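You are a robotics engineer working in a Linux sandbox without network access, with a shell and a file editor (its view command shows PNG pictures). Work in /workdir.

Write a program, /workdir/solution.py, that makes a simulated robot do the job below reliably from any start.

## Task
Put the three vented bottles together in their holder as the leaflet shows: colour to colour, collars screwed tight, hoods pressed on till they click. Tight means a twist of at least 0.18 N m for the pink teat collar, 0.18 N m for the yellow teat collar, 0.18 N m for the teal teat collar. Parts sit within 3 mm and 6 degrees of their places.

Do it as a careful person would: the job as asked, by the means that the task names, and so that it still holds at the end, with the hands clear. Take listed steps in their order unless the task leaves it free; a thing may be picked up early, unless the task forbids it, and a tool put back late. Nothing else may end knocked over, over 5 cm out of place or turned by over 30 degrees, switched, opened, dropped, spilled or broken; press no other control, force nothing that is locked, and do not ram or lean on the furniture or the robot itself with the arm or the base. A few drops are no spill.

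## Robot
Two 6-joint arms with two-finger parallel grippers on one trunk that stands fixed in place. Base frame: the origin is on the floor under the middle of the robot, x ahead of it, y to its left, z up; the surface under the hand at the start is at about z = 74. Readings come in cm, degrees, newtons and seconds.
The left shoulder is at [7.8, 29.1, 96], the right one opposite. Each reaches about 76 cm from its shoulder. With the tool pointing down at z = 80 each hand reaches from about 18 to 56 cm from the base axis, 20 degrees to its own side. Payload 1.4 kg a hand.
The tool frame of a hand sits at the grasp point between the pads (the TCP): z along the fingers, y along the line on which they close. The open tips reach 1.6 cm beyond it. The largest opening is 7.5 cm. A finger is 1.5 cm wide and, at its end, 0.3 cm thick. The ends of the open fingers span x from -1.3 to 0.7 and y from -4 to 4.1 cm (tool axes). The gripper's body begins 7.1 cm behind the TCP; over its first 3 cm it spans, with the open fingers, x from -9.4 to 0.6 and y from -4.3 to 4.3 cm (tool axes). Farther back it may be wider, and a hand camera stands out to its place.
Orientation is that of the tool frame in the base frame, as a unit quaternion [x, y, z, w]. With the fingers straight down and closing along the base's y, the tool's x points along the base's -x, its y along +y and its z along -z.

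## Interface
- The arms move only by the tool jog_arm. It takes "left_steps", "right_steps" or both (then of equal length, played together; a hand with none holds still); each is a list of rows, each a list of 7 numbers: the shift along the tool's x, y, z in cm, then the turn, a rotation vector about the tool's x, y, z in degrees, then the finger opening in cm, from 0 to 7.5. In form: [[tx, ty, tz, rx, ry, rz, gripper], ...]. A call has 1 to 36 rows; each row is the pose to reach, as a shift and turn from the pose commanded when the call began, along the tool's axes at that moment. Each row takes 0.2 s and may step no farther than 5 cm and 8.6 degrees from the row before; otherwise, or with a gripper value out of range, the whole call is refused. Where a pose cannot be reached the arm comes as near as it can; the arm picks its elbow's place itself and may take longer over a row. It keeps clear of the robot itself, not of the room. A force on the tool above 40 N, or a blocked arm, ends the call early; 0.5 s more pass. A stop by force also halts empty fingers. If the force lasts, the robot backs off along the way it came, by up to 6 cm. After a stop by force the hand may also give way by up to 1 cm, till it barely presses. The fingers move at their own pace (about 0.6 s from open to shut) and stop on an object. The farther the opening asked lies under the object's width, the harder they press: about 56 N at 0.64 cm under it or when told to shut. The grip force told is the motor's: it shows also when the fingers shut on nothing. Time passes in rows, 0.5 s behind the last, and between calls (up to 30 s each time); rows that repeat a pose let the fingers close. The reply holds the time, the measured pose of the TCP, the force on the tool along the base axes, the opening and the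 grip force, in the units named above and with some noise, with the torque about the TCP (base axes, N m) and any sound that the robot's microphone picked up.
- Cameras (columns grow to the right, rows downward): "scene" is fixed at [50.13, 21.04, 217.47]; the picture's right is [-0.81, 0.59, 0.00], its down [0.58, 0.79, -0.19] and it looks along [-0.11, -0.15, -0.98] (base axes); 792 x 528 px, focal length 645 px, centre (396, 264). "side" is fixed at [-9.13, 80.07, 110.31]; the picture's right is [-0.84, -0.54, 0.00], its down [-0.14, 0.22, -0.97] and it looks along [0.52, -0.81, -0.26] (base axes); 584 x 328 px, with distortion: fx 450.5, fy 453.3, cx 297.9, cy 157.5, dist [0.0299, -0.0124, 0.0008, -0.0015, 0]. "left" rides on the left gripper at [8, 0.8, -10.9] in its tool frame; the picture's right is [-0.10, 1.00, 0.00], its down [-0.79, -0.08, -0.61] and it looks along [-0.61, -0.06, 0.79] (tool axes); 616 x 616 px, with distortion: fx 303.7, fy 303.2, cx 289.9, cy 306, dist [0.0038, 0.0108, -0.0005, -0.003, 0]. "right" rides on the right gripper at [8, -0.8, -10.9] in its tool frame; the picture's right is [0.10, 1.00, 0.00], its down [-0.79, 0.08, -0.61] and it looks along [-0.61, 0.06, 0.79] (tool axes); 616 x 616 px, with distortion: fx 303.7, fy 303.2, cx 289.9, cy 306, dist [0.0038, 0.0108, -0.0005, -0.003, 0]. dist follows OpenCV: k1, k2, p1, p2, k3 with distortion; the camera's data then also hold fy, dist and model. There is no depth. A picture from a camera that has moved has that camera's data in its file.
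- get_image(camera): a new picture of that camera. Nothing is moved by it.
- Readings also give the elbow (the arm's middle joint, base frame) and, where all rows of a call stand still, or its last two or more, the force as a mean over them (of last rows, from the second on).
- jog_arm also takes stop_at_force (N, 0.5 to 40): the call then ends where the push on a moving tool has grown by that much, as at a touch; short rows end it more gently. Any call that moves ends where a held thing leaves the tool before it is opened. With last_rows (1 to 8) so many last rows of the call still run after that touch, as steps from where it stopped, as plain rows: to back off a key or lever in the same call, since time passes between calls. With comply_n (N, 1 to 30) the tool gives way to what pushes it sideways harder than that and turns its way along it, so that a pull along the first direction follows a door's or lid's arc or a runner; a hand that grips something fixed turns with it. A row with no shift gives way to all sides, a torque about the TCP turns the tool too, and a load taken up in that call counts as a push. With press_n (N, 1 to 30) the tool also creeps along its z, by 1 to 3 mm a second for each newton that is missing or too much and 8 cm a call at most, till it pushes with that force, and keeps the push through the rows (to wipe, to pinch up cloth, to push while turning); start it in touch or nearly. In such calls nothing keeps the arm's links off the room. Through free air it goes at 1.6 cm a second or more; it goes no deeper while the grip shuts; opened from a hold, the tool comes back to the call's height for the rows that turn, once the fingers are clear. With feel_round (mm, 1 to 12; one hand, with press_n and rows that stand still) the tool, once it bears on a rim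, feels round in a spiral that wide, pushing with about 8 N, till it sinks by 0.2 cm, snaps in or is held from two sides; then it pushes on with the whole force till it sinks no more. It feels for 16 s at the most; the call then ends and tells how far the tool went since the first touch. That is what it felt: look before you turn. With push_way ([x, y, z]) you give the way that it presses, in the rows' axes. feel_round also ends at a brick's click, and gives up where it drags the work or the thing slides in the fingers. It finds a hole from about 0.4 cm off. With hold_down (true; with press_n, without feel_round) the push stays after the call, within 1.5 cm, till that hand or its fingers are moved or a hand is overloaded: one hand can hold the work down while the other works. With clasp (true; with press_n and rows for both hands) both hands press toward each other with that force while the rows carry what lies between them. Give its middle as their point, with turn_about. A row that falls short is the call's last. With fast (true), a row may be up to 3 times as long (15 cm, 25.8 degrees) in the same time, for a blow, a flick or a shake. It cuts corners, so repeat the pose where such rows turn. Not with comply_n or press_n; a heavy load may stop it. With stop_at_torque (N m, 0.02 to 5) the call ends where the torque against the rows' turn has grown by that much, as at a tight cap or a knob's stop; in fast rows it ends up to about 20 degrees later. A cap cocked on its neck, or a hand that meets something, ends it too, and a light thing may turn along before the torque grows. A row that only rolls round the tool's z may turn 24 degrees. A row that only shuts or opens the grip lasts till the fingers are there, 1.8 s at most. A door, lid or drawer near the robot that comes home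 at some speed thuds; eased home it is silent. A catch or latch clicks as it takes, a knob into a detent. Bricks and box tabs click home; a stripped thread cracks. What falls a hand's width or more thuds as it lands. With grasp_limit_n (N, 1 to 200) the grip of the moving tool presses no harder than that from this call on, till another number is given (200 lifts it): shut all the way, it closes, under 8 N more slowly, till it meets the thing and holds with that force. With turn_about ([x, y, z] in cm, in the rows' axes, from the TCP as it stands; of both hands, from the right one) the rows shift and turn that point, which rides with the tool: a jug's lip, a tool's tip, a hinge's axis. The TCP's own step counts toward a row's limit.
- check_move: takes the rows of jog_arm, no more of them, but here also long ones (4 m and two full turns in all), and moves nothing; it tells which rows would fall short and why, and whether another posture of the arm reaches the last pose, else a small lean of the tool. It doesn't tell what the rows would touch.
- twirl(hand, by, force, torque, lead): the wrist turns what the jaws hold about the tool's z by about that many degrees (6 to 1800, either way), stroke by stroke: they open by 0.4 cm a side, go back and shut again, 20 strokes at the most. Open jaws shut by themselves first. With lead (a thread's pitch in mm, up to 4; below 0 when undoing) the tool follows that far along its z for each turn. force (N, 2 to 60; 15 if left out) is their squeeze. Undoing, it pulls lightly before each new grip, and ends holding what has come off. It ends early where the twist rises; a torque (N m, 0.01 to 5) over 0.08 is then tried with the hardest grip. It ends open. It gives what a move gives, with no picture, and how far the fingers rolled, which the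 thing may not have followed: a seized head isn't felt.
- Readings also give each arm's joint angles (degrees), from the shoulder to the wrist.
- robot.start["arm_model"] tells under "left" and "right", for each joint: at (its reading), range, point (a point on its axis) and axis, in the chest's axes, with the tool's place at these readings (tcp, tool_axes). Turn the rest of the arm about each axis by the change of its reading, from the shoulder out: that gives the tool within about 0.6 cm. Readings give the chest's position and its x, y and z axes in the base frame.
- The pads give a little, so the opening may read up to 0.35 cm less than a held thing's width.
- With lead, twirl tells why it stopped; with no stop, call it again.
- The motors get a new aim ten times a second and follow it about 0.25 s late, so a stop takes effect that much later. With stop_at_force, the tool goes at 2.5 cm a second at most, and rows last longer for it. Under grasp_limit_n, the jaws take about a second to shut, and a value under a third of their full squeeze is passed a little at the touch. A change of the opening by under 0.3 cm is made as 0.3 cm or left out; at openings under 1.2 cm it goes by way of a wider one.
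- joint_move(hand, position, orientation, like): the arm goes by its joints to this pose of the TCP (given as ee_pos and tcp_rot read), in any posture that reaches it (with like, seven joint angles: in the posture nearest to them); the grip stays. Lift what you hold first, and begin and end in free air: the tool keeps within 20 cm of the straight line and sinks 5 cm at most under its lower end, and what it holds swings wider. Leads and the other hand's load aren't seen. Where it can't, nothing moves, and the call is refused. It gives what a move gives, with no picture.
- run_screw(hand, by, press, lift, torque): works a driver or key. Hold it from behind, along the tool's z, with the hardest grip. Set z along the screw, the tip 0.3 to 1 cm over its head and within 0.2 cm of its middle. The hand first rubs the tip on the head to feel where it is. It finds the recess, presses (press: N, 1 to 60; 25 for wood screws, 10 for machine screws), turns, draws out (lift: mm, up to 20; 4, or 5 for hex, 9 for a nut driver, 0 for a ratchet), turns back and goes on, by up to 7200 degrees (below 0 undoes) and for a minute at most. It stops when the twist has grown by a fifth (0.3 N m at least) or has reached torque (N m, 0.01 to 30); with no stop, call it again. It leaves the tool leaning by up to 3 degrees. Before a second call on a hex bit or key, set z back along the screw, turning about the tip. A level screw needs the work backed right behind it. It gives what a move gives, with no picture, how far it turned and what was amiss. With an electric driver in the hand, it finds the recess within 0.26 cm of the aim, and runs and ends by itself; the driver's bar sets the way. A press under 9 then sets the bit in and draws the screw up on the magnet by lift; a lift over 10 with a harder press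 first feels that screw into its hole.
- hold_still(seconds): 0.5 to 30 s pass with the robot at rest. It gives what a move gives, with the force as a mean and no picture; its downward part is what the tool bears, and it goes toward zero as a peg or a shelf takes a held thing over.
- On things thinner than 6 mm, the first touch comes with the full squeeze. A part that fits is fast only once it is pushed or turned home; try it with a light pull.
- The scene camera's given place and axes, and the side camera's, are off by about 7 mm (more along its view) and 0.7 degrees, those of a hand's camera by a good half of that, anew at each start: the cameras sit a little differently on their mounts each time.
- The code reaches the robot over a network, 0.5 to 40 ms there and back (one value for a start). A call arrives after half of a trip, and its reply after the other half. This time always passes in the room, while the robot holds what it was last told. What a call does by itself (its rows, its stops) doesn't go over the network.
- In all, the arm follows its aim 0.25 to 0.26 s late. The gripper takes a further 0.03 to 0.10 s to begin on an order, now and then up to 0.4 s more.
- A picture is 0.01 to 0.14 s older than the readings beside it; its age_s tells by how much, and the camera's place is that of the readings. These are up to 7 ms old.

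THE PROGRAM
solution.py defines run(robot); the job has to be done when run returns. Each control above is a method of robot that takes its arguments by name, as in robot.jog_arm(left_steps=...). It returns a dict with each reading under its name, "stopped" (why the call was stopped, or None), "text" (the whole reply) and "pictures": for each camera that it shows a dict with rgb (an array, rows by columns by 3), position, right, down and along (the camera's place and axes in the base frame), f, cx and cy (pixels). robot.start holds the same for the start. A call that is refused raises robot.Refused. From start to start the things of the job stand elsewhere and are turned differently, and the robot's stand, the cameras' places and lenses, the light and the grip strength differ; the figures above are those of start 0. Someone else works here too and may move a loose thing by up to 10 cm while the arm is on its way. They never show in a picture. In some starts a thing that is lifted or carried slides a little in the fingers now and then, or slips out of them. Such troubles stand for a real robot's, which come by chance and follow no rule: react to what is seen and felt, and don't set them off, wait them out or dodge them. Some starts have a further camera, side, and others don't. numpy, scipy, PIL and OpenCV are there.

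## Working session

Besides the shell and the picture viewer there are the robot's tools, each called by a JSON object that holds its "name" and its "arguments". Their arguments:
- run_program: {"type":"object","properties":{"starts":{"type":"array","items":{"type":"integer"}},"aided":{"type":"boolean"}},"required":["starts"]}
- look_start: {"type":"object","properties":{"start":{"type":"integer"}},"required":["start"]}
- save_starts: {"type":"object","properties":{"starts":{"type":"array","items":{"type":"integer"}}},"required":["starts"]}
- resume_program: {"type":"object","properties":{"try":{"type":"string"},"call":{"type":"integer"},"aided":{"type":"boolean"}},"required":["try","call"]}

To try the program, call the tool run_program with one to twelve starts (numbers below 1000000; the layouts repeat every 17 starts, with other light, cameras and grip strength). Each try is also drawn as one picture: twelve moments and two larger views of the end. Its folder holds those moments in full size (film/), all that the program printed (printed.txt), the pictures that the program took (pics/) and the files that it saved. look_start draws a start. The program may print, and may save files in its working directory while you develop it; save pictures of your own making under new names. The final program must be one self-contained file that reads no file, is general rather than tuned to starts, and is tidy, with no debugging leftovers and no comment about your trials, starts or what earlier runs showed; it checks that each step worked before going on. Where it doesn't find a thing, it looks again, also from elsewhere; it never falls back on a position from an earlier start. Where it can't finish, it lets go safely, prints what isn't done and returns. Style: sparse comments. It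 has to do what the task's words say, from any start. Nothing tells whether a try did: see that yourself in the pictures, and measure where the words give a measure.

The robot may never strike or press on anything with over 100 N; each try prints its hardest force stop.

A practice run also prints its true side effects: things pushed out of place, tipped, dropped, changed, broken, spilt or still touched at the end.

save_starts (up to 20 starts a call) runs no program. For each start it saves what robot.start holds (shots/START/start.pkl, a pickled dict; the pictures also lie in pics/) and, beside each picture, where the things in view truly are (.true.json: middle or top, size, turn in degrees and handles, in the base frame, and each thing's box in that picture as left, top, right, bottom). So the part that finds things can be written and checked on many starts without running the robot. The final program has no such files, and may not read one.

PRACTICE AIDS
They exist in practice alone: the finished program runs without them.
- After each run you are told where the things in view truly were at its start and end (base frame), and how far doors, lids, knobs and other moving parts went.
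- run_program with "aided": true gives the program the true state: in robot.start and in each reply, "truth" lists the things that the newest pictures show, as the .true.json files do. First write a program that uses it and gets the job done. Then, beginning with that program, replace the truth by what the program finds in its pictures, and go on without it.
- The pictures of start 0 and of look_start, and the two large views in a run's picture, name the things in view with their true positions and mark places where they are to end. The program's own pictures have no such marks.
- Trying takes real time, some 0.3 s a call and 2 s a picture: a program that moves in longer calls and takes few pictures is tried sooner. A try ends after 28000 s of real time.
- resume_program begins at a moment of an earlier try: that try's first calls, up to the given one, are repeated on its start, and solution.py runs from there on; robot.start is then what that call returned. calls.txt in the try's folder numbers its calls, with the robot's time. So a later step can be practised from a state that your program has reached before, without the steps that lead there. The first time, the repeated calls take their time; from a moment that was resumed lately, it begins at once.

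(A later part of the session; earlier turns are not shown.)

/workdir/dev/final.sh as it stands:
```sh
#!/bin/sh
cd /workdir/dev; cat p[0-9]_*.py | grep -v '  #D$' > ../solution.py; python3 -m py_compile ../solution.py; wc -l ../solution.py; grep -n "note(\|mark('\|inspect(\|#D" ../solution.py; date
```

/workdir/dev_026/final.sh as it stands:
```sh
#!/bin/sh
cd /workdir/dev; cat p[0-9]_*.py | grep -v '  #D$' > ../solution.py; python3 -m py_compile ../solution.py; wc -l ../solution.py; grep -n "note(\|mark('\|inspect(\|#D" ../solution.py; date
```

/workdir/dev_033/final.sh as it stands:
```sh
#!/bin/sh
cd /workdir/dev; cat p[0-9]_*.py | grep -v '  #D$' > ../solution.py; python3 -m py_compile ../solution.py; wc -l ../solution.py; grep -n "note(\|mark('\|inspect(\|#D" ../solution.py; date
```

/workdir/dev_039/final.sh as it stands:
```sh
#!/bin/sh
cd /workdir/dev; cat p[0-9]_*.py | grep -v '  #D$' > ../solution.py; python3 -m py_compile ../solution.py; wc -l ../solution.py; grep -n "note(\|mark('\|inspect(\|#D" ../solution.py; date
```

```bash
cd /workdir/dev; cat p8_job.py
```

```text
# ---------------------------------------------------------------- the job

THREAD_TURN, THREAD_PITCH = 660, 0.4
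TIGHT = 0.38
ATTEMPTS = 5


class Job(Scene):
    def plan(self, part):
        """The arm, the tool axes and the sideways offset with which a part can be picked up and set in its place.

        Close to the trunk the hand may lean backwards instead, only to fetch the part forward.
        """
        kind = part.kind
        pinch, seat = part.point(kind.pinch), np.r_[self.hole(part.colour), kind.seat + kind.pinch]
        own = self.stack(part.colour) + [part]
        together = own if kind is BOTTLE or self.over_place(part) else [part]
        cramped = pinch[0] < 27 and kind in (COLLAR, HOOD)
        for arm in sorted(self.arms, key=lambda arm: arm.distance(pinch)):
            options = []
            for lean in [*range(15, 50, 5)] + ([-20, -25, -30] if cramped else []):
                placing = 6 if lean < 0 else self.stance(arm, lambda h: pinching(seat, attitude(h, lean)),
                                                         kind.rim + 2.8 - kind.seat, kind.opening, own, self.holder[2])[0]
                for offset in (0, 0.5, 1.0) if cramped else (0,):
                    cost, heading = self.stance(arm, lambda h: pinching(pinch, attitude(h, lean), offset),
                                                self.headroom(part), min(kind.opening + offset, OPEN), together)
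                    if cost + placing < np.inf:
                        options.append((cost + placing + ((abs(lean) - 25) / 12) ** 2 + 2 * offset, heading, lean, offset))
            if options:
                _, heading, lean, offset = min(options)
                note('   plan', part, arm.name, np.array(min(options)), arm.azimuth(pinch), arm.distance(pinch))  #D
                return arm, attitude(heading, lean), offset
        raise Trouble(f"no hand can take the {part} to its place")

    @staticmethod
    def headroom(part):
        return 9.8 if part.kind is VENT else part.height - part.kind.pinch + 2.2

    def over_place(self, part):
        return part.foot is not None and np.linalg.norm(part.foot[:2] - self.hole(part.colour)) < 3

    def lowest(self, part):
        """The height below which a part is hidden by what it stands in."""
        if part.kind is VENT:
            return VENT.rim if self.over_place(part) else STAND_TOP
        return HOLDER_TOP + 0.3 if self.over_place(part) else 0

    def pick(self, part):
        kind = part.kind
        for attempt in range(5):
            if part.foot is None:
                self.search(part, part.last)
            arm, axes, offset = self.plan(part)
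            arm.width, part.last = min(kind.opening + offset, OPEN), part.foot
            self.travel(arm, *pinching(part.point(self.shape(part).height + 2.2), axes, offset))
            view = self.look(arm)
            if self.notice(view):
                continue
            seen, view = self.shape(part), self.clear_view(view, part)
            for spread, doubt in (([1, 1, 0.08, 1, 1], 0.8), ([1, 1, 0.6, 0.5, 0.5], 0.3)):
                seen, quality = fit_part(view, seen, spread, doubt, lowest=self.lowest(part))
            note('   pick', part, seen.foot - part.foot, quality, off(seen))  #D
            part.foot = seen.foot if quality > 0.5 else None
            if quality > 0.5 and np.linalg.norm(seen.foot - part.last) < (0.4 if seen.foot[0] < 32 else 1):
                break
            if quality <= 0.5 and attempt:
                arm.barred.append(pinching(seen.point(kind.pinch), axes))
        else:
            raise Trouble(f"the {part} does not stay where it is seen")
        if not self.over_place(part):
            part.home = np.r_[part.foot[:2], kind.rest]
        position = pinching(part.point(kind.pinch), axes, offset)[0]
        (self.settle if kind is VENT else self.creep)(arm, position + (part.height - kind.pinch + 1.2) * UP, axes)
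        for higher in (0, 0.25, 0.5):
            self.creep(arm, position + higher * UP, axes)
            self.grip(arm, 0, kind.squeeze)
            note('   grip', arm.tool()[0] - position, arm.opening)  #D
            if kind is not VENT or arm.opening < kind.width + 0.45:
                break
            self.grip(arm, arm.opening + 0.7)  # the fingertips have caught the flange
        if abs(arm.opening - kind.width) > 0.45:
            self.let_go(arm, part)
            raise Trouble(f"the {part} was not gripped")
        position, axes = arm.tool()
        arm.take(part, part.foot - axes[:, 1] * ((part.point(kind.pinch) - position) @ axes[:, 1]), part.axis)
        self.rise(arm, 9.8 if kind is VENT else 4)
        return arm

    def let_go(self, arm, part):
        """Opens the hand and draws it up clear of a part."""
        arm.held = None
        self.grip(arm, min(max(part.kind.opening, arm.opening + 1.5), OPEN))
        top = max(other.point(other.height)[2] for other in self.stack(part.colour) + [part]
                  if np.linalg.norm(other.foot[:2] - part.foot[:2]) < 2)
        self.rise(arm, max(top + 3 - arm.tool()[0][2], 3))

    def approach(self, arm, spot, low, high):
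        """The heading in which the held part can be lowered on a spot between these heights, or None."""
        part = arm.held
        return self.stance(arm, lambda h: arm.carrying(np.r_[spot, low], h), high - low, part.kind.opening,
                           self.stack(part.colour), self.holder[2])[1]

    def put(self, arm):
        """Sets the held part in its place; where it hangs up, tries again a little to the side."""
        part = arm.held
        seat, high = self.seat(part.colour), part.kind.rim + 2.5
        heading = self.approach(arm, seat, part.kind.seat, high)
        if heading is None:
            raise Trouble(f"the {part} cannot be brought to its place as it is held")
        self.travel(arm, *arm.carrying(np.r_[seat, high], heading))
        for nudge in ([0, 0], [0, 0], [-0.15, 0], [0.15, 0], [0, 0.15], [0, -0.15], [-0.3, 0], [0.3, 0]):
            self.line_up(arm, heading, rot([0, 0, heading])[:2, :2] @ nudge)
            if self.lower(arm):
                self.let_go(arm, part)
                return self.check(arm, part)
        raise Trouble(f"the {part} does not go down into its place")

    def line_up(self, arm, heading, nudge):
        """Brings the held part upright just over its seat, watched by both hands."""
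        part, kind = arm.held, arm.held.kind
        for attempt in range(7):
            front = self.look(arm)
            seat = self.see_seat(front, part.colour) + nudge
            self.see_held(arm, front)
            miss, tilt = np.linalg.norm(part.foot[:2] - seat), tilt_of(part.axis)
            note('   over', part, part.foot[:2] - seat, part.foot[2] - kind.poise, tilt, off(part, seat))  #D
            if attempt and miss < kind.play + 0.025 * attempt and tilt < 2 + 0.3 * attempt and part.foot[2] < kind.poise + 0.5:
                return
            height = kind.poise if miss < 0.7 and tilt < 5 else kind.rim + 1.5
            if part.foot[2] < kind.rim < height:
                self.rise(arm, height - part.foot[2])
            self.settle(arm, *arm.carrying(np.r_[seat, height], heading))
        raise Trouble(f"the {part} cannot be lined up")

    def lower(self, arm):
        """Lowers the held part straight down, and tells whether it went all the way."""
        part, kind, (position, axes) = arm.held, arm.held.kind, arm.tool(arm.goal)
        position = position - (position + axes @ arm.hold[0])[2] * UP
        stages = [(kind.rim - 1.0, 0)] if kind.poise > kind.rim else []
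        for height, push in stages + [(kind.seat + 0.25, 0) if kind is VENT else (kind.seat, 2)]:
            self.creep(arm, position + height * UP, axes, 0.7, push)
            note('   down', part.foot[:2] - self.seat(part.colour), part.foot[2] - height, arm.force)  #D
            if kind is COLLAR and part.foot[2] > height + 0.38:
                self.see_held(arm, self.look(arm))  # a collar that has met its thread would lift the bottle
            if part.foot[2] > height + (0.38 if kind is COLLAR else 0.55):
                self.creep(arm, position + (kind.poise + 0.3) * UP, axes)
                return False
        self.play(arm, [arm.goal])
        return True

    def free_spots(self, arm):
        """Places with room for the held part: where it was picked up, then those in easy reach of the hand."""
        part = arm.held
        grid = np.array(list(itertools.product(range(28, 57, 4), range(-44, 45, 4), [TABLE])), float)
        stand = [np.linalg.norm(grid[:, :2] - slot, axis=1) - 5.3 for slot in self.stand]
        gaps = np.min([self.gaps(grid + 2 * UP, self.carried(arm))] + stand, 0)
        spots = sorted(grid[gaps > 5], key=lambda spot: np.linalg.norm(spot[:2] - [40, arm.side * 18]))
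        roomy = part.home[0] > 27 and self.gaps(part.home + 2 * UP, self.carried(arm)) > part.radius
        return [part.home] + spots if roomy else spots

    def put_back(self, arm):
        """Stands the held part on a free spot."""
        part = arm.held
        for foot in self.free_spots(arm):
            high = foot[2] + self.headroom(part) + 1
            heading = self.approach(arm, foot[:2], foot[2], high)
            if heading is not None:
                self.travel(arm, *arm.carrying(np.r_[foot[:2], high], heading))
                self.creep(arm, *arm.carrying(foot + 0.2 * UP, heading))
                return self.let_go(arm, part)
        raise Trouble(f"there is no room to put the {part} down")

    def check(self, arm, part):
        """Looks whether a part sits in its place, and notes it as placed or loose."""
        views, part.placed = [self.look(arm)], False
        expected = self.shape(part).at(np.r_[self.see_seat(views[0], part.colour), part.kind.seat])
        if not self.other(arm).parked:
            views.append(self.side_view(arm, part))
        for view in views:
            seen, quality = fit_part(self.clear_view(view, expected), expected, [0.2, 0.2, 0.4, 3, 3], 0.6,
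                                     lowest=self.lowest(expected))
            shift = seen.point(part.kind.pinch) - expected.point(part.kind.pinch)
            note('   check', part, shift, tilt_of(seen.axis), quality, off(part.at(seen.foot, seen.axis)))  #D
            part.foot, part.axis = seen.foot, seen.axis
            if quality < 0.45 or np.linalg.norm(shift[:2]) > 0.5 or abs(shift[2]) > 0.5 or tilt_of(seen.axis) > 7:
                raise Trouble(f"the {part} does not sit in its place")
        part.placed = True
        self.set_holder(self.holder)

    def revisit(self, part):
        """Looks again at a part that may be in its place after all."""
        arm, axes, _ = self.plan(part)
        arm.width = OPEN
        self.travel(arm, *pinching(part.point(self.shape(part).height + 3), axes))
        self.check(arm, part)

    def install(self, part):
        if self.holding(part) or not (self.over_place(part) and self.attempt(self.revisit, part)):
            arm = self.holding(part) or self.pick(part)
            if arm.hold[1][0] > 0:  # held with a backward lean
                self.put_back(arm)
                arm = self.pick(part)
            self.put(arm)

    def turning(self, arm, point, lean, first, last, step=6):
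        """Joint angles that turn the pinch about a vertical through a point, between two headings."""
        path = [None]
        for heading in np.linspace(first, last, int(abs(last - first) / step) + 2):
            path.append(arm.solve(*pinching(point, attitude(heading, lean)), path[-1], margin=1))
            if path[-1] is None:
                raise Trouble(f"the {arm.name} hand cannot turn there")
        return path[1:]

    def screw(self, collar):
        """Runs a collar down its thread in the holder, then tightens it with the other hand on the bottle."""
        point = np.r_[self.hole(collar.colour), COLLAR.seat + 0.55]
        arm = min(self.arms, key=lambda arm: arm.distance(point))
        azimuth = arm.azimuth(point)
        for lean, span in ((20, 70), (25, 70), (25, 55), (30, 55), (30, 40), (35, 40), (35, 25)):
            poses = [pinching(point, attitude(azimuth + offset, lean)) for offset in np.linspace(-span, span, 9)]
            ends = [arm.solve(*poses[k]) for k in (0, -1)] + [arm.solve(poses[-1][0] + 7.5 * UP, poses[-1][1])]
            if (all(joints is not None for joints in ends) and min(ends[0][2], ends[1][2]) > 45
                    and self.room(arm, poses, 6.5, self.stack(collar.colour)).min() > 0.55):
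                break
        first, last = azimuth + span, azimuth - span
        note('   screw', arm.name, lean, span, arm.distance(point))  #D
        arm.width = 6.5
        self.travel(arm, *pinching(point + 6.8 * UP, attitude(first, lean)))
        point[:2] = self.see_seat(self.look(arm), collar.colour)
        self.settle(arm, *pinching(point + 6 * UP, attitude(first, lean)), 0.15)
        self.creep(arm, *pinching(point - collar.sunk * UP, attitude(first, lean)))
        while True:
            self.grip(arm, 0)
            if abs(arm.opening - COLLAR.width) > 0.35:
                self.let_go(arm, collar)
                raise Trouble(f"the {collar} was not gripped for turning")
            stroke = np.clip(THREAD_TURN - collar.turned, 30, 2 * span)
            path = self.turning(arm, point - collar.sunk * UP, lean, first, first - stroke)
            self.play(arm, path[:1] * 3 + path + path[-1:] * 4, [4, 8] + [11] * (len(path) + 2) + [6, 0, 0])
            collar.turned += stroke
            collar.sunk = min(collar.turned / 360 * THREAD_PITCH, 0.6)
            note('   stroke', collar.turned, arm.tool()[0] + arm.tool()[1][:, 2] - point, arm.torque)  #D
            if collar.turned >= THREAD_TURN:
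                break
            self.grip(arm, 6.5)
            path = self.turning(arm, point - collar.sunk * UP, lean, last, first, 7.5)
            self.play(arm, path + path[-1:])
        self.seize(arm, collar)
        mark('run down ' + collar.colour)  #D
        self.tighten(arm, collar)

    def seize(self, arm, collar):
        """Takes a bottle by its collar, as deep as the fingertips can go and still stay clear of the bottle."""
        bottle, axes = self.parts["bottle", collar.colour], arm.tool(arm.goal)[1]
        for height in (0.1, 0.3, 0.5):
            self.grip(arm, 6.2)
            self.creep(arm, *pinching(collar.point(2.2), axes), 1.5)
            self.creep(arm, *pinching(collar.point(height), axes))
            self.grip(arm, 0)
            note('   seize', height, arm.tool()[0] + axes[:, 2] - collar.foot, arm.opening, depth(arm, collar))  #D
            if -0.25 < arm.opening - COLLAR.width < 0.12 and (arm.tool()[0] + axes[:, 2] - collar.foot)[2] > -0.1:
                bottle.placed = False
                return arm.take(bottle, bottle.foot, UP)
        self.let_go(arm, collar)
        raise Trouble(f"the {collar} was not gripped for lifting")

    def tighten(self, arm, collar):
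        """Lifts the bottle by its collar, twists the two against each other and sets the bottle back."""
        bottle, helper = arm.held, self.other(arm)
        self.rise(arm, 5, 1.0)
        foot = [31, arm.side * 8, 91.5] + (arm.tool()[0] - arm.read[0]) * [1, 1, 0]
        self.travel(arm, *arm.carrying(foot, arm.azimuth(foot) + 20))
        axes = attitude(helper.azimuth(foot), 80)
        helper.width = OPEN
        self.cross(helper, *pinching(bottle.point(2) - 7 * axes[:, 2], axes))
        view, whole = self.look(helper), self.whole(bottle.colour)
        arm.screen(view)
        seen, quality = max((fit_part(view, whole.at(whole.foot - drop * UP, whole.axis), [1, 1, 1, 3, 3], 1.2)
                             for drop in (0, 1.2)), key=lambda fit: fit[1])
        note('   meet', seen.foot - bottle.foot, seen.axis, quality, off(bottle.at(seen.foot, seen.axis)))  #D
        if quality < 0.3:
            raise Trouble(f"the {helper.name} hand does not see the {bottle}")
        try:
            self.creep(helper, *pinching(seen.point(2) - 4 * axes[:, 2], axes))
            self.creep(helper, *pinching(seen.point(2), axes))
            self.grip(helper, 0, 35)
            note('   helper', helper.opening, helper.force, arm.force)  #D
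            mark('both ' + collar.colour)  #D
            if abs(helper.opening - BOTTLE.width) < 0.45:
                collar.fast = self.twist(arm, collar)
        finally:
            self.grip(helper, OPEN)
            self.attempt(self.anchor, helper)
            self.creep(helper, *pinching(seen.point(2) - 7 * axes[:, 2], axes), 2)
        self.put(arm)
        if not collar.fast:
            raise Trouble(f"the {collar} has not come tight")

    def twist(self, arm, collar):
        """Turns the held collar by small steps until both wrists feel that it is tight."""
        def moment(hand):
            return hand.torque[2] - np.cross(hand.tool()[1][:, 2], hand.force)[2] / 100

        def turn(angle):
            self.play(arm, [arm.solve(*pinching(point, rot([0, 0, -angle]) @ axes), arm.goal, margin=0.5)] * 3)

        helper, (position, axes) = self.other(arm), arm.tool(arm.goal)
        point, angle, idle, tight = position + axes[:, 2], 0.0, moment(helper), False
        while not tight and angle < 70:
            angle += 2.5 if moment(arm) < TIGHT / 2 else 1.0
            turn(angle)
            tight = moment(arm) > TIGHT and idle - moment(helper) > 0.27 or moment(arm) > 0.65
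            note('   twist', angle, moment(arm), idle - moment(helper), arm.force, helper.force, wrap(heading_of(arm.tool()[1]) - heading_of(axes)))  #D
        note(turns(collar))  #D
        turn(angle - 4)
        return tight

    def press(self, hood):
        """Pushes on the top of a hood with the shut fingers until it clicks."""
        top = hood.point(hood.height)
        arm = min(self.arms, key=lambda arm: arm.distance(top))

        def touching(point, axes):
            return point - axes @ [0.5, 0, 1.55], axes

        options = []
        for lean in range(10, 36, 5):
            cost, heading = self.stance(arm, lambda h: touching(top, attitude(h, lean)), 3.5, 0, self.stack(hood.colour),
                                        self.holder[2])
            options.append((cost + ((lean - 10) / 10) ** 2, lean, heading))
        cost, lean, heading = min(options)
        if heading is None:
            raise Trouble(f"no hand can press on the {hood}")
        axes, arm.width = attitude(heading, lean), OPEN
        self.travel(arm, *touching(top + 3 * UP, axes))
        top[:2] = self.see_seat(self.look(arm), hood.colour)
        self.grip(arm, 0, 20)
        self.settle(arm, *touching(top + 1.2 * UP, axes), 0.12)
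        self.creep(arm, *touching(top, axes), 0.5)
        self.heard, force = "", 4
        while force < 28 and not hood.fast:
            force += 2.5
            self.play(arm, [arm.goal] * 4, force)
            hood.fast = "snap" in self.heard or "click" in self.heard
            note('   press', lean, force, arm.force, arm.tool()[0] - touching(top, axes)[0], hood.fast)  #D
        self.play(arm, [arm.goal] * 4, np.linspace(force, 0, 4))
        self.rise(arm, 3)
        self.grip(arm, OPEN)
        self.check(arm, hood)
        if not hood.fast:
            raise Trouble(f"the {hood} has not clicked")

    def feel(self, arm):
        """Tells from the fingers' opening how far the held part has slipped, and releases it if it has come down."""
        part = arm.held
        self.grip(arm, 0, part.kind.squeeze)
        if arm.slipped():
            position, axes = arm.tool()
            caught = max(height for radius, height, _ in self.shape(part).profile if 2 * radius > max(arm.opening, 0.1))
            arm.take(part, part.point((position + axes[:, 2] - part.foot) @ part.axis - caught), part.axis)
            below = (np.r_[self.hole(part.colour), part.kind.seat] if self.over_place(part)
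                     else np.r_[part.foot[:2], part.kind.rest])
            note('   feel', part, arm.opening, part.foot, below)  #D
            if arm.opening < 0.5 or part.foot[2] < below[2] + 1:
                arm.held, part.last, part.axis = None, below, UP
                part.foot = below if part.foot[2] < below[2] + 3 or self.over_place(part) else None
                self.grip(arm, part.kind.opening)

    def recover(self):
        """Gets both hands out of the way after a step went wrong, and looks where the holder is."""
        for arm in self.arms:
            if arm.held:
                self.feel(arm)
            elif not arm.parked:
                self.grip(arm, min(arm.opening + 2.2, OPEN))
            if not arm.parked:
                arm.barred.append(arm.tool())
                self.attempt(self.anchor, arm)
                if self.room(arm, [arm.tool()], arm.opening, laden=True)[0] < 2:
                    self.rise(arm, max(arm.held.kind.rim + 2 - arm.held.foot[2], 1) if arm.held else 3)
        self.park_both()
        holder = find_holder(self.overview()) if self.overhead else None
        change = np.zeros(3) if holder is None else np.abs(wrap(holder - self.holder))
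        if (change > [1.2, 1.2, 5]).any() and change[2] < 90:
            self.set_holder(holder)

    def steps(self):
        """The leaflet's steps in their order, each as what to do and to which part."""
        steps = []
        for name in KINDS:
            side = np.sign(sum(part.foot[1] for part in self.known() if part.name == name))
            for colour in sorted(COLOURS, key=lambda colour: self.hole(colour)[1] * side):
                steps.append((self.install, self.parts[name, colour]))
                if name in ("collar", "hood"):
                    steps.append((self.screw if name == "collar" else self.press, self.parts[name, colour]))
        return steps

    def undone(self):
        return [(step, part) for step, part in self.steps() if not (part.placed if step == self.install else part.fast)]

    def work(self):
        steps, failures, abandoned = self.steps(), {}, set()
        while True:
            undone = self.undone()
            step, part = next((item for item in steps if item in undone and item[1].colour not in abandoned), (None, None))
            if not all([self.empty(arm) for arm in self.arms if arm.held is not part]) or step is None:
                return
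            mark(f'{step.__name__} {part.name} {part.colour}')  #D
            if not self.attempt(step, part):
                inspect(part)  #D
                failures[step, part] = failures.get((step, part), 0) + 1
                if failures[step, part] == ATTEMPTS:
                    abandoned.add(part.colour)
                steps.sort(key=lambda item: (list(KINDS).index(item[1].name), item[1] is part and not self.holding(part)))
                self.attempt(self.recover)
                if self.holding(part) and failures[step, part] % 2 == 0:
                    self.empty(self.holding(part))

    def empty(self, arm):
        """Tries to put down what a hand holds, and tells whether the hand is free."""
        for _ in range(3):
            if arm.held and not self.attempt(self.put_back, arm):
                self.attempt(self.recover)
        return not arm.held

    def attempt(self, step, *arguments):
        try:
            step(*arguments)
        except (Trouble, self.robot.Refused) as trouble:
            print(f"A step went wrong: {trouble}.")
            note('TROUBLE', trouble)  #D
            return False
        return True

    def perform(self):
        if self.attempt(self.prepare):
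            self.attempt(self.explore)
            self.work()
        self.attempt(self.park_both)
        missing = [f"the {part} is not " + ("fastened" if part.placed else "in its place") for part in self.parts.values()
                   if not part.placed or part.kind in (COLLAR, HOOD) and not part.fast]
        print("Not done: " + "; ".join(missing) + "." if missing else "All three bottles are put together.")


def run(robot):
    Job(robot).perform()
```

```bash
cd /workdir/dev; cat dbg.py main.py t_sum.py ed.py
```

```text
import pickle, time, traceback, base64, zlib
np.set_printoptions(precision=2, suppress=True, linewidth=220)
LOG = []
STATE = None
FIRST = 0
NOTES = None
def note(*a):
    print(f'[{len(LOG)+FIRST}]', *[round(float(v),2) if isinstance(v,(float,np.floating)) else str(v).replace('np.float64','') for v in a], file=NOTES, flush=True)
def snapshot(rig):
    return pickle.dumps({k: v for k, v in rig.__dict__.items() if k not in ('robot', 'heard')})
class Spy:
    def __init__(s, robot):
        s.robot = robot; s.start = robot.start; s.Refused = robot.Refused; s.rig=None
        s.T = {}; s.V = []; s.take(robot.start); s.marks = {}
    def take(s, r):
        for t in r.get('truth', []): s.T[t['name']] = dict(t, at=len(LOG))
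        if r['pictures']: s.V = r.get('truth', [])
    def __getattr__(s, name):
        def f(**kw):
            r = getattr(s.robot, name)(**kw)
            s.take(r)
            lite = {k: v for k, v in r.items() if k != 'pictures'}
            lite['pictures'] = {c: {k: v for k, v in p.items() if k != 'rgb'} for c, p in r['pictures'].items()}
            st = None if s.rig is None else {a.name: dict(aim=a.aim.copy(), joints=a.joints.copy(), error=a.error.copy(), mount=a.mount, opening=a.opening) for a in s.rig.arms}
            if st: st['holder'] = s.rig.holder; st['rig'] = snapshot(s.rig) if name == 'get_image' else None
            LOG.append((name, kw, lite, st))
            ex = [l for l in r['text'].split('\n') if not l.startswith(('left_','right_','chest','time','left joints','right joints','taken','every row','stops so far'))]
            if ex: note(name, *[e[:60] + e[e.find('(row'):][:110] if name == 'check_move' else e for e in ex])
            return r
        return f
    def true(s, name):
        return [t for n, t in s.T.items() if name in n]
    def tell(s, *names):
        for n in names:
            for t in s.true(n): note('   TRUE', t['name'], t['centre'], 'yaw', t['yaw'], 'tilt', t['tilt'], t['foot_top_z'], '' if t['at'] == len(LOG) - 1 else 'OLD')
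    def mark(s, tag):
        s.marks[tag] = (len(LOG) + FIRST, snapshot(s.rig)); note('MARK', tag)
def dump(spy):
    pickle.dump(dict(start=START, log=LOG, holder=spy.rig.holder, marks=spy.marks, first=FIRST), open('log.pkl', 'wb'))
def show(arm, tag=''):
    p, R = arm.tool()
    note(tag, arm.name, 'p', p, 'qerr', arm.joints - arm.aim, 'F', arm.force, 'T', arm.torque, 'w', arm.opening, arm.squeeze)
class _U(pickle.Unpickler):
    def find_class(s, m, n):
        return globals()[n] if n in ('Arm', 'Part') else super().find_class(m, n)
class _P(pickle.Pickler):
    pass
def snapshot(rig):
    def plain(v):
        if type(v).__name__ in ('Arm', 'Part'): return ('__obj__', type(v).__name__, id(v), plain({k: x for k, x in v.__dict__.items() if k != 'sights'}))
        if isinstance(v, dict): return {k: plain(x) for k, x in v.items()}
        if isinstance(v, (list, tuple)): return type(v)(plain(x) for x in v)
        return v
    return pickle.dumps(plain({k: v for k, v in rig.__dict__.items() if k not in ('robot', 'heard') and not callable(v)}))
def restore(data):
    seen = {}
    def make(v):
        if isinstance(v, tuple) and len(v) == 4 and isinstance(v[0], str) and v[0] == '__obj__':
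            if v[2] not in seen:
                o = seen[v[2]] = object.__new__(globals()[v[1]]); o.__dict__.update(make(v[3]))
            return seen[v[2]]
        if isinstance(v, dict): return {k: make(x) for k, x in v.items()}
        if isinstance(v, (list, tuple)): return type(v)(make(x) for x in v)
        return v
    return make(pickle.loads(data))
def run(robot):
    global START, SPY, NOTES
    NOTES = open('notes.txt', 'w')
    SPY = spy = Spy(robot); START = dict(robot.start)
    if STATE:
        rig = object.__new__(RIG); rig.__dict__.update(restore(zlib.decompress(base64.b64decode(STATE)))); rig.robot = spy; rig.heard = ''
        START = None; rig.__dict__.setdefault('overhead', True)
        for p in rig.parts.values(): p.__dict__.setdefault('last', None)
        for a in rig.arms: a.__dict__.setdefault('barred', []); a.__dict__.setdefault('adrift', False); a.__dict__.setdefault('span', a.opening); a.parking = (np.array([28.0, a.side * 40, 101]), attitude(a.side * 20, 5))
    else: rig = RIG(spy)
    spy.rig = rig
    try: experiment(rig, spy)
    except Exception: print(traceback.format_exc()[-700:]); note(traceback.format_exc())
    finally: dump(spy)
RIG = globals().get('Job', Rig)

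NAMES = {'bottle': '%s vented bottle', 'collar': '%s teat collar', 'hood': '%s bottle hood', 'vent': 'vent tube%.0s'}
def truth_of(part):
    c = [t for t in SPY.V if t['name'] == NAMES[part.name] % part.colour]
    return min(c, key=lambda t: np.linalg.norm(part.point(part.height / 2) - t['centre'])) if c and part.foot is not None else None
def off(part, seat=None):
    t = truth_of(part)
    if not t: return ''
    h = SPY.true('holder')[0]
    if seat is not None:
        b = [x for x in SPY.V if x['name'] == NAMES['bottle'] % part.colour]
        ref = b[0]['centre'][:2] if b and part.name != 'bottle' else on_holder([*h['centre'][:2], h['yaw']], [HOLE_AT[part.colour], 0, 0])[:2]
        return f"TRUE miss {np.array(t['centre'][:2]) - ref} tilt {t['tilt']} foot {t['foot_top_z'][0]}"
    g = SPY.rig.holder
    p = on_holder([*h['centre'][:2], h['yaw']], (part.point(part.height / 2) - on_holder(g, [0, 0, 0])) @ rot([0, 0, g[2]]))
    return f"ERR {p - t['centre']} tilt {t['tilt']}"
def turns(collar):
    if not SPY.T: return ''
    SPY.get_image(camera='scene' if not SIDE else 'side')
    c, b = [SPY.true(NAMES[n] % collar.colour)[0] for n in ('collar', 'bottle')]
    return f"TRUE rel {wrap(c['yaw'] - b['yaw'])} bottle {b['yaw']} {b['centre']} tilt {b['tilt']} dz {c['centre'][2] - b['centre'][2]:.1f} age {len(LOG) - 1 - c['at']} {len(LOG) - 1 - b['at']}"
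SIDE = False
def mark(tag): SPY.mark(tag)

def inspect(part):
    SPY.get_image(camera='scene')
    for t in SPY.V:
        if t['name'] == NAMES[part.name] % part.colour: note('   TRUE', t['name'], t['centre'], 'yaw', t['yaw'], 'tilt', t['tilt'], t['foot_top_z'])
    for a in SPY.rig.arms: show(a)

def depth(arm, collar):
    if not SPY.T: return ''
    SPY.get_image(camera=arm.name)
    p, R = arm.tool()
    return 'TRUE %.2f' % ((p + R[:, 2])[2] - SPY.true(NAMES['collar'] % collar.colour)[0]['foot_top_z'][0])
def experiment(g, spy):
    if STATE:
        g.prepare = g.explore = lambda: None
    g.perform()
import sys,glob,re,numpy as np
for d in sorted(glob.glob(f'/workdir/runs/{sys.argv[1]}_*')):
    L=open(d+'/notes.txt').read().split('\n'); s=d.split('start')[-1]
    for k,l in enumerate(L):
        m=re.match(r'\[(\d+)\] +held (.*?) \[(.*?)\]',l)
        if 'TROUBLE' in l or 'check_move' in l or 'jog_arm' in l and 'heard' not in l or 'moved' in l or 'Traceback' in l or m and abs(float(m[3].split()[2]))>0.4: print(s,l[:190])
        m=re.search(r'cramped \[(.*)\]',l)
        if m and min(map(float,re.findall(r'[\d.]+',m[1])))>1.5: print(s,l[:170])
        m=re.match(r'\[(\d+)\] +grip \[(.*?)\] (\S+)',l)
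        if m and (2.2<float(m[3])<3.6 or float(m[3])<1.2): print(s,l)
        m=re.match(r'\[(\d+)\] +(pick|check|meet|stack) .*\] (\S+ )?(0\.\d+) ERR',l)
        if m and float(m[4])<0.52: print(s,l[:150])
def sub(f,a,b,n=1):
    s=open(f).read(); assert s.count(a)>=1,(f,a); assert n==0 or s.count(a)==1,(f,a,s.count(a)); open(f,'w').write(s.replace(a,b))
def between(f,a,b,new):
    s=open(f).read(); i=s.index(a); j=s.index(b,i+1) if b else len(s); open(f,'w').write(s[:i]+new+s[j:])
```

```bash
cd /workdir/dev; ./final.sh; cp ../solution.py ../final_b.py
```

```text
1762 ../solution.py
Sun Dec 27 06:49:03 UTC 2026
```

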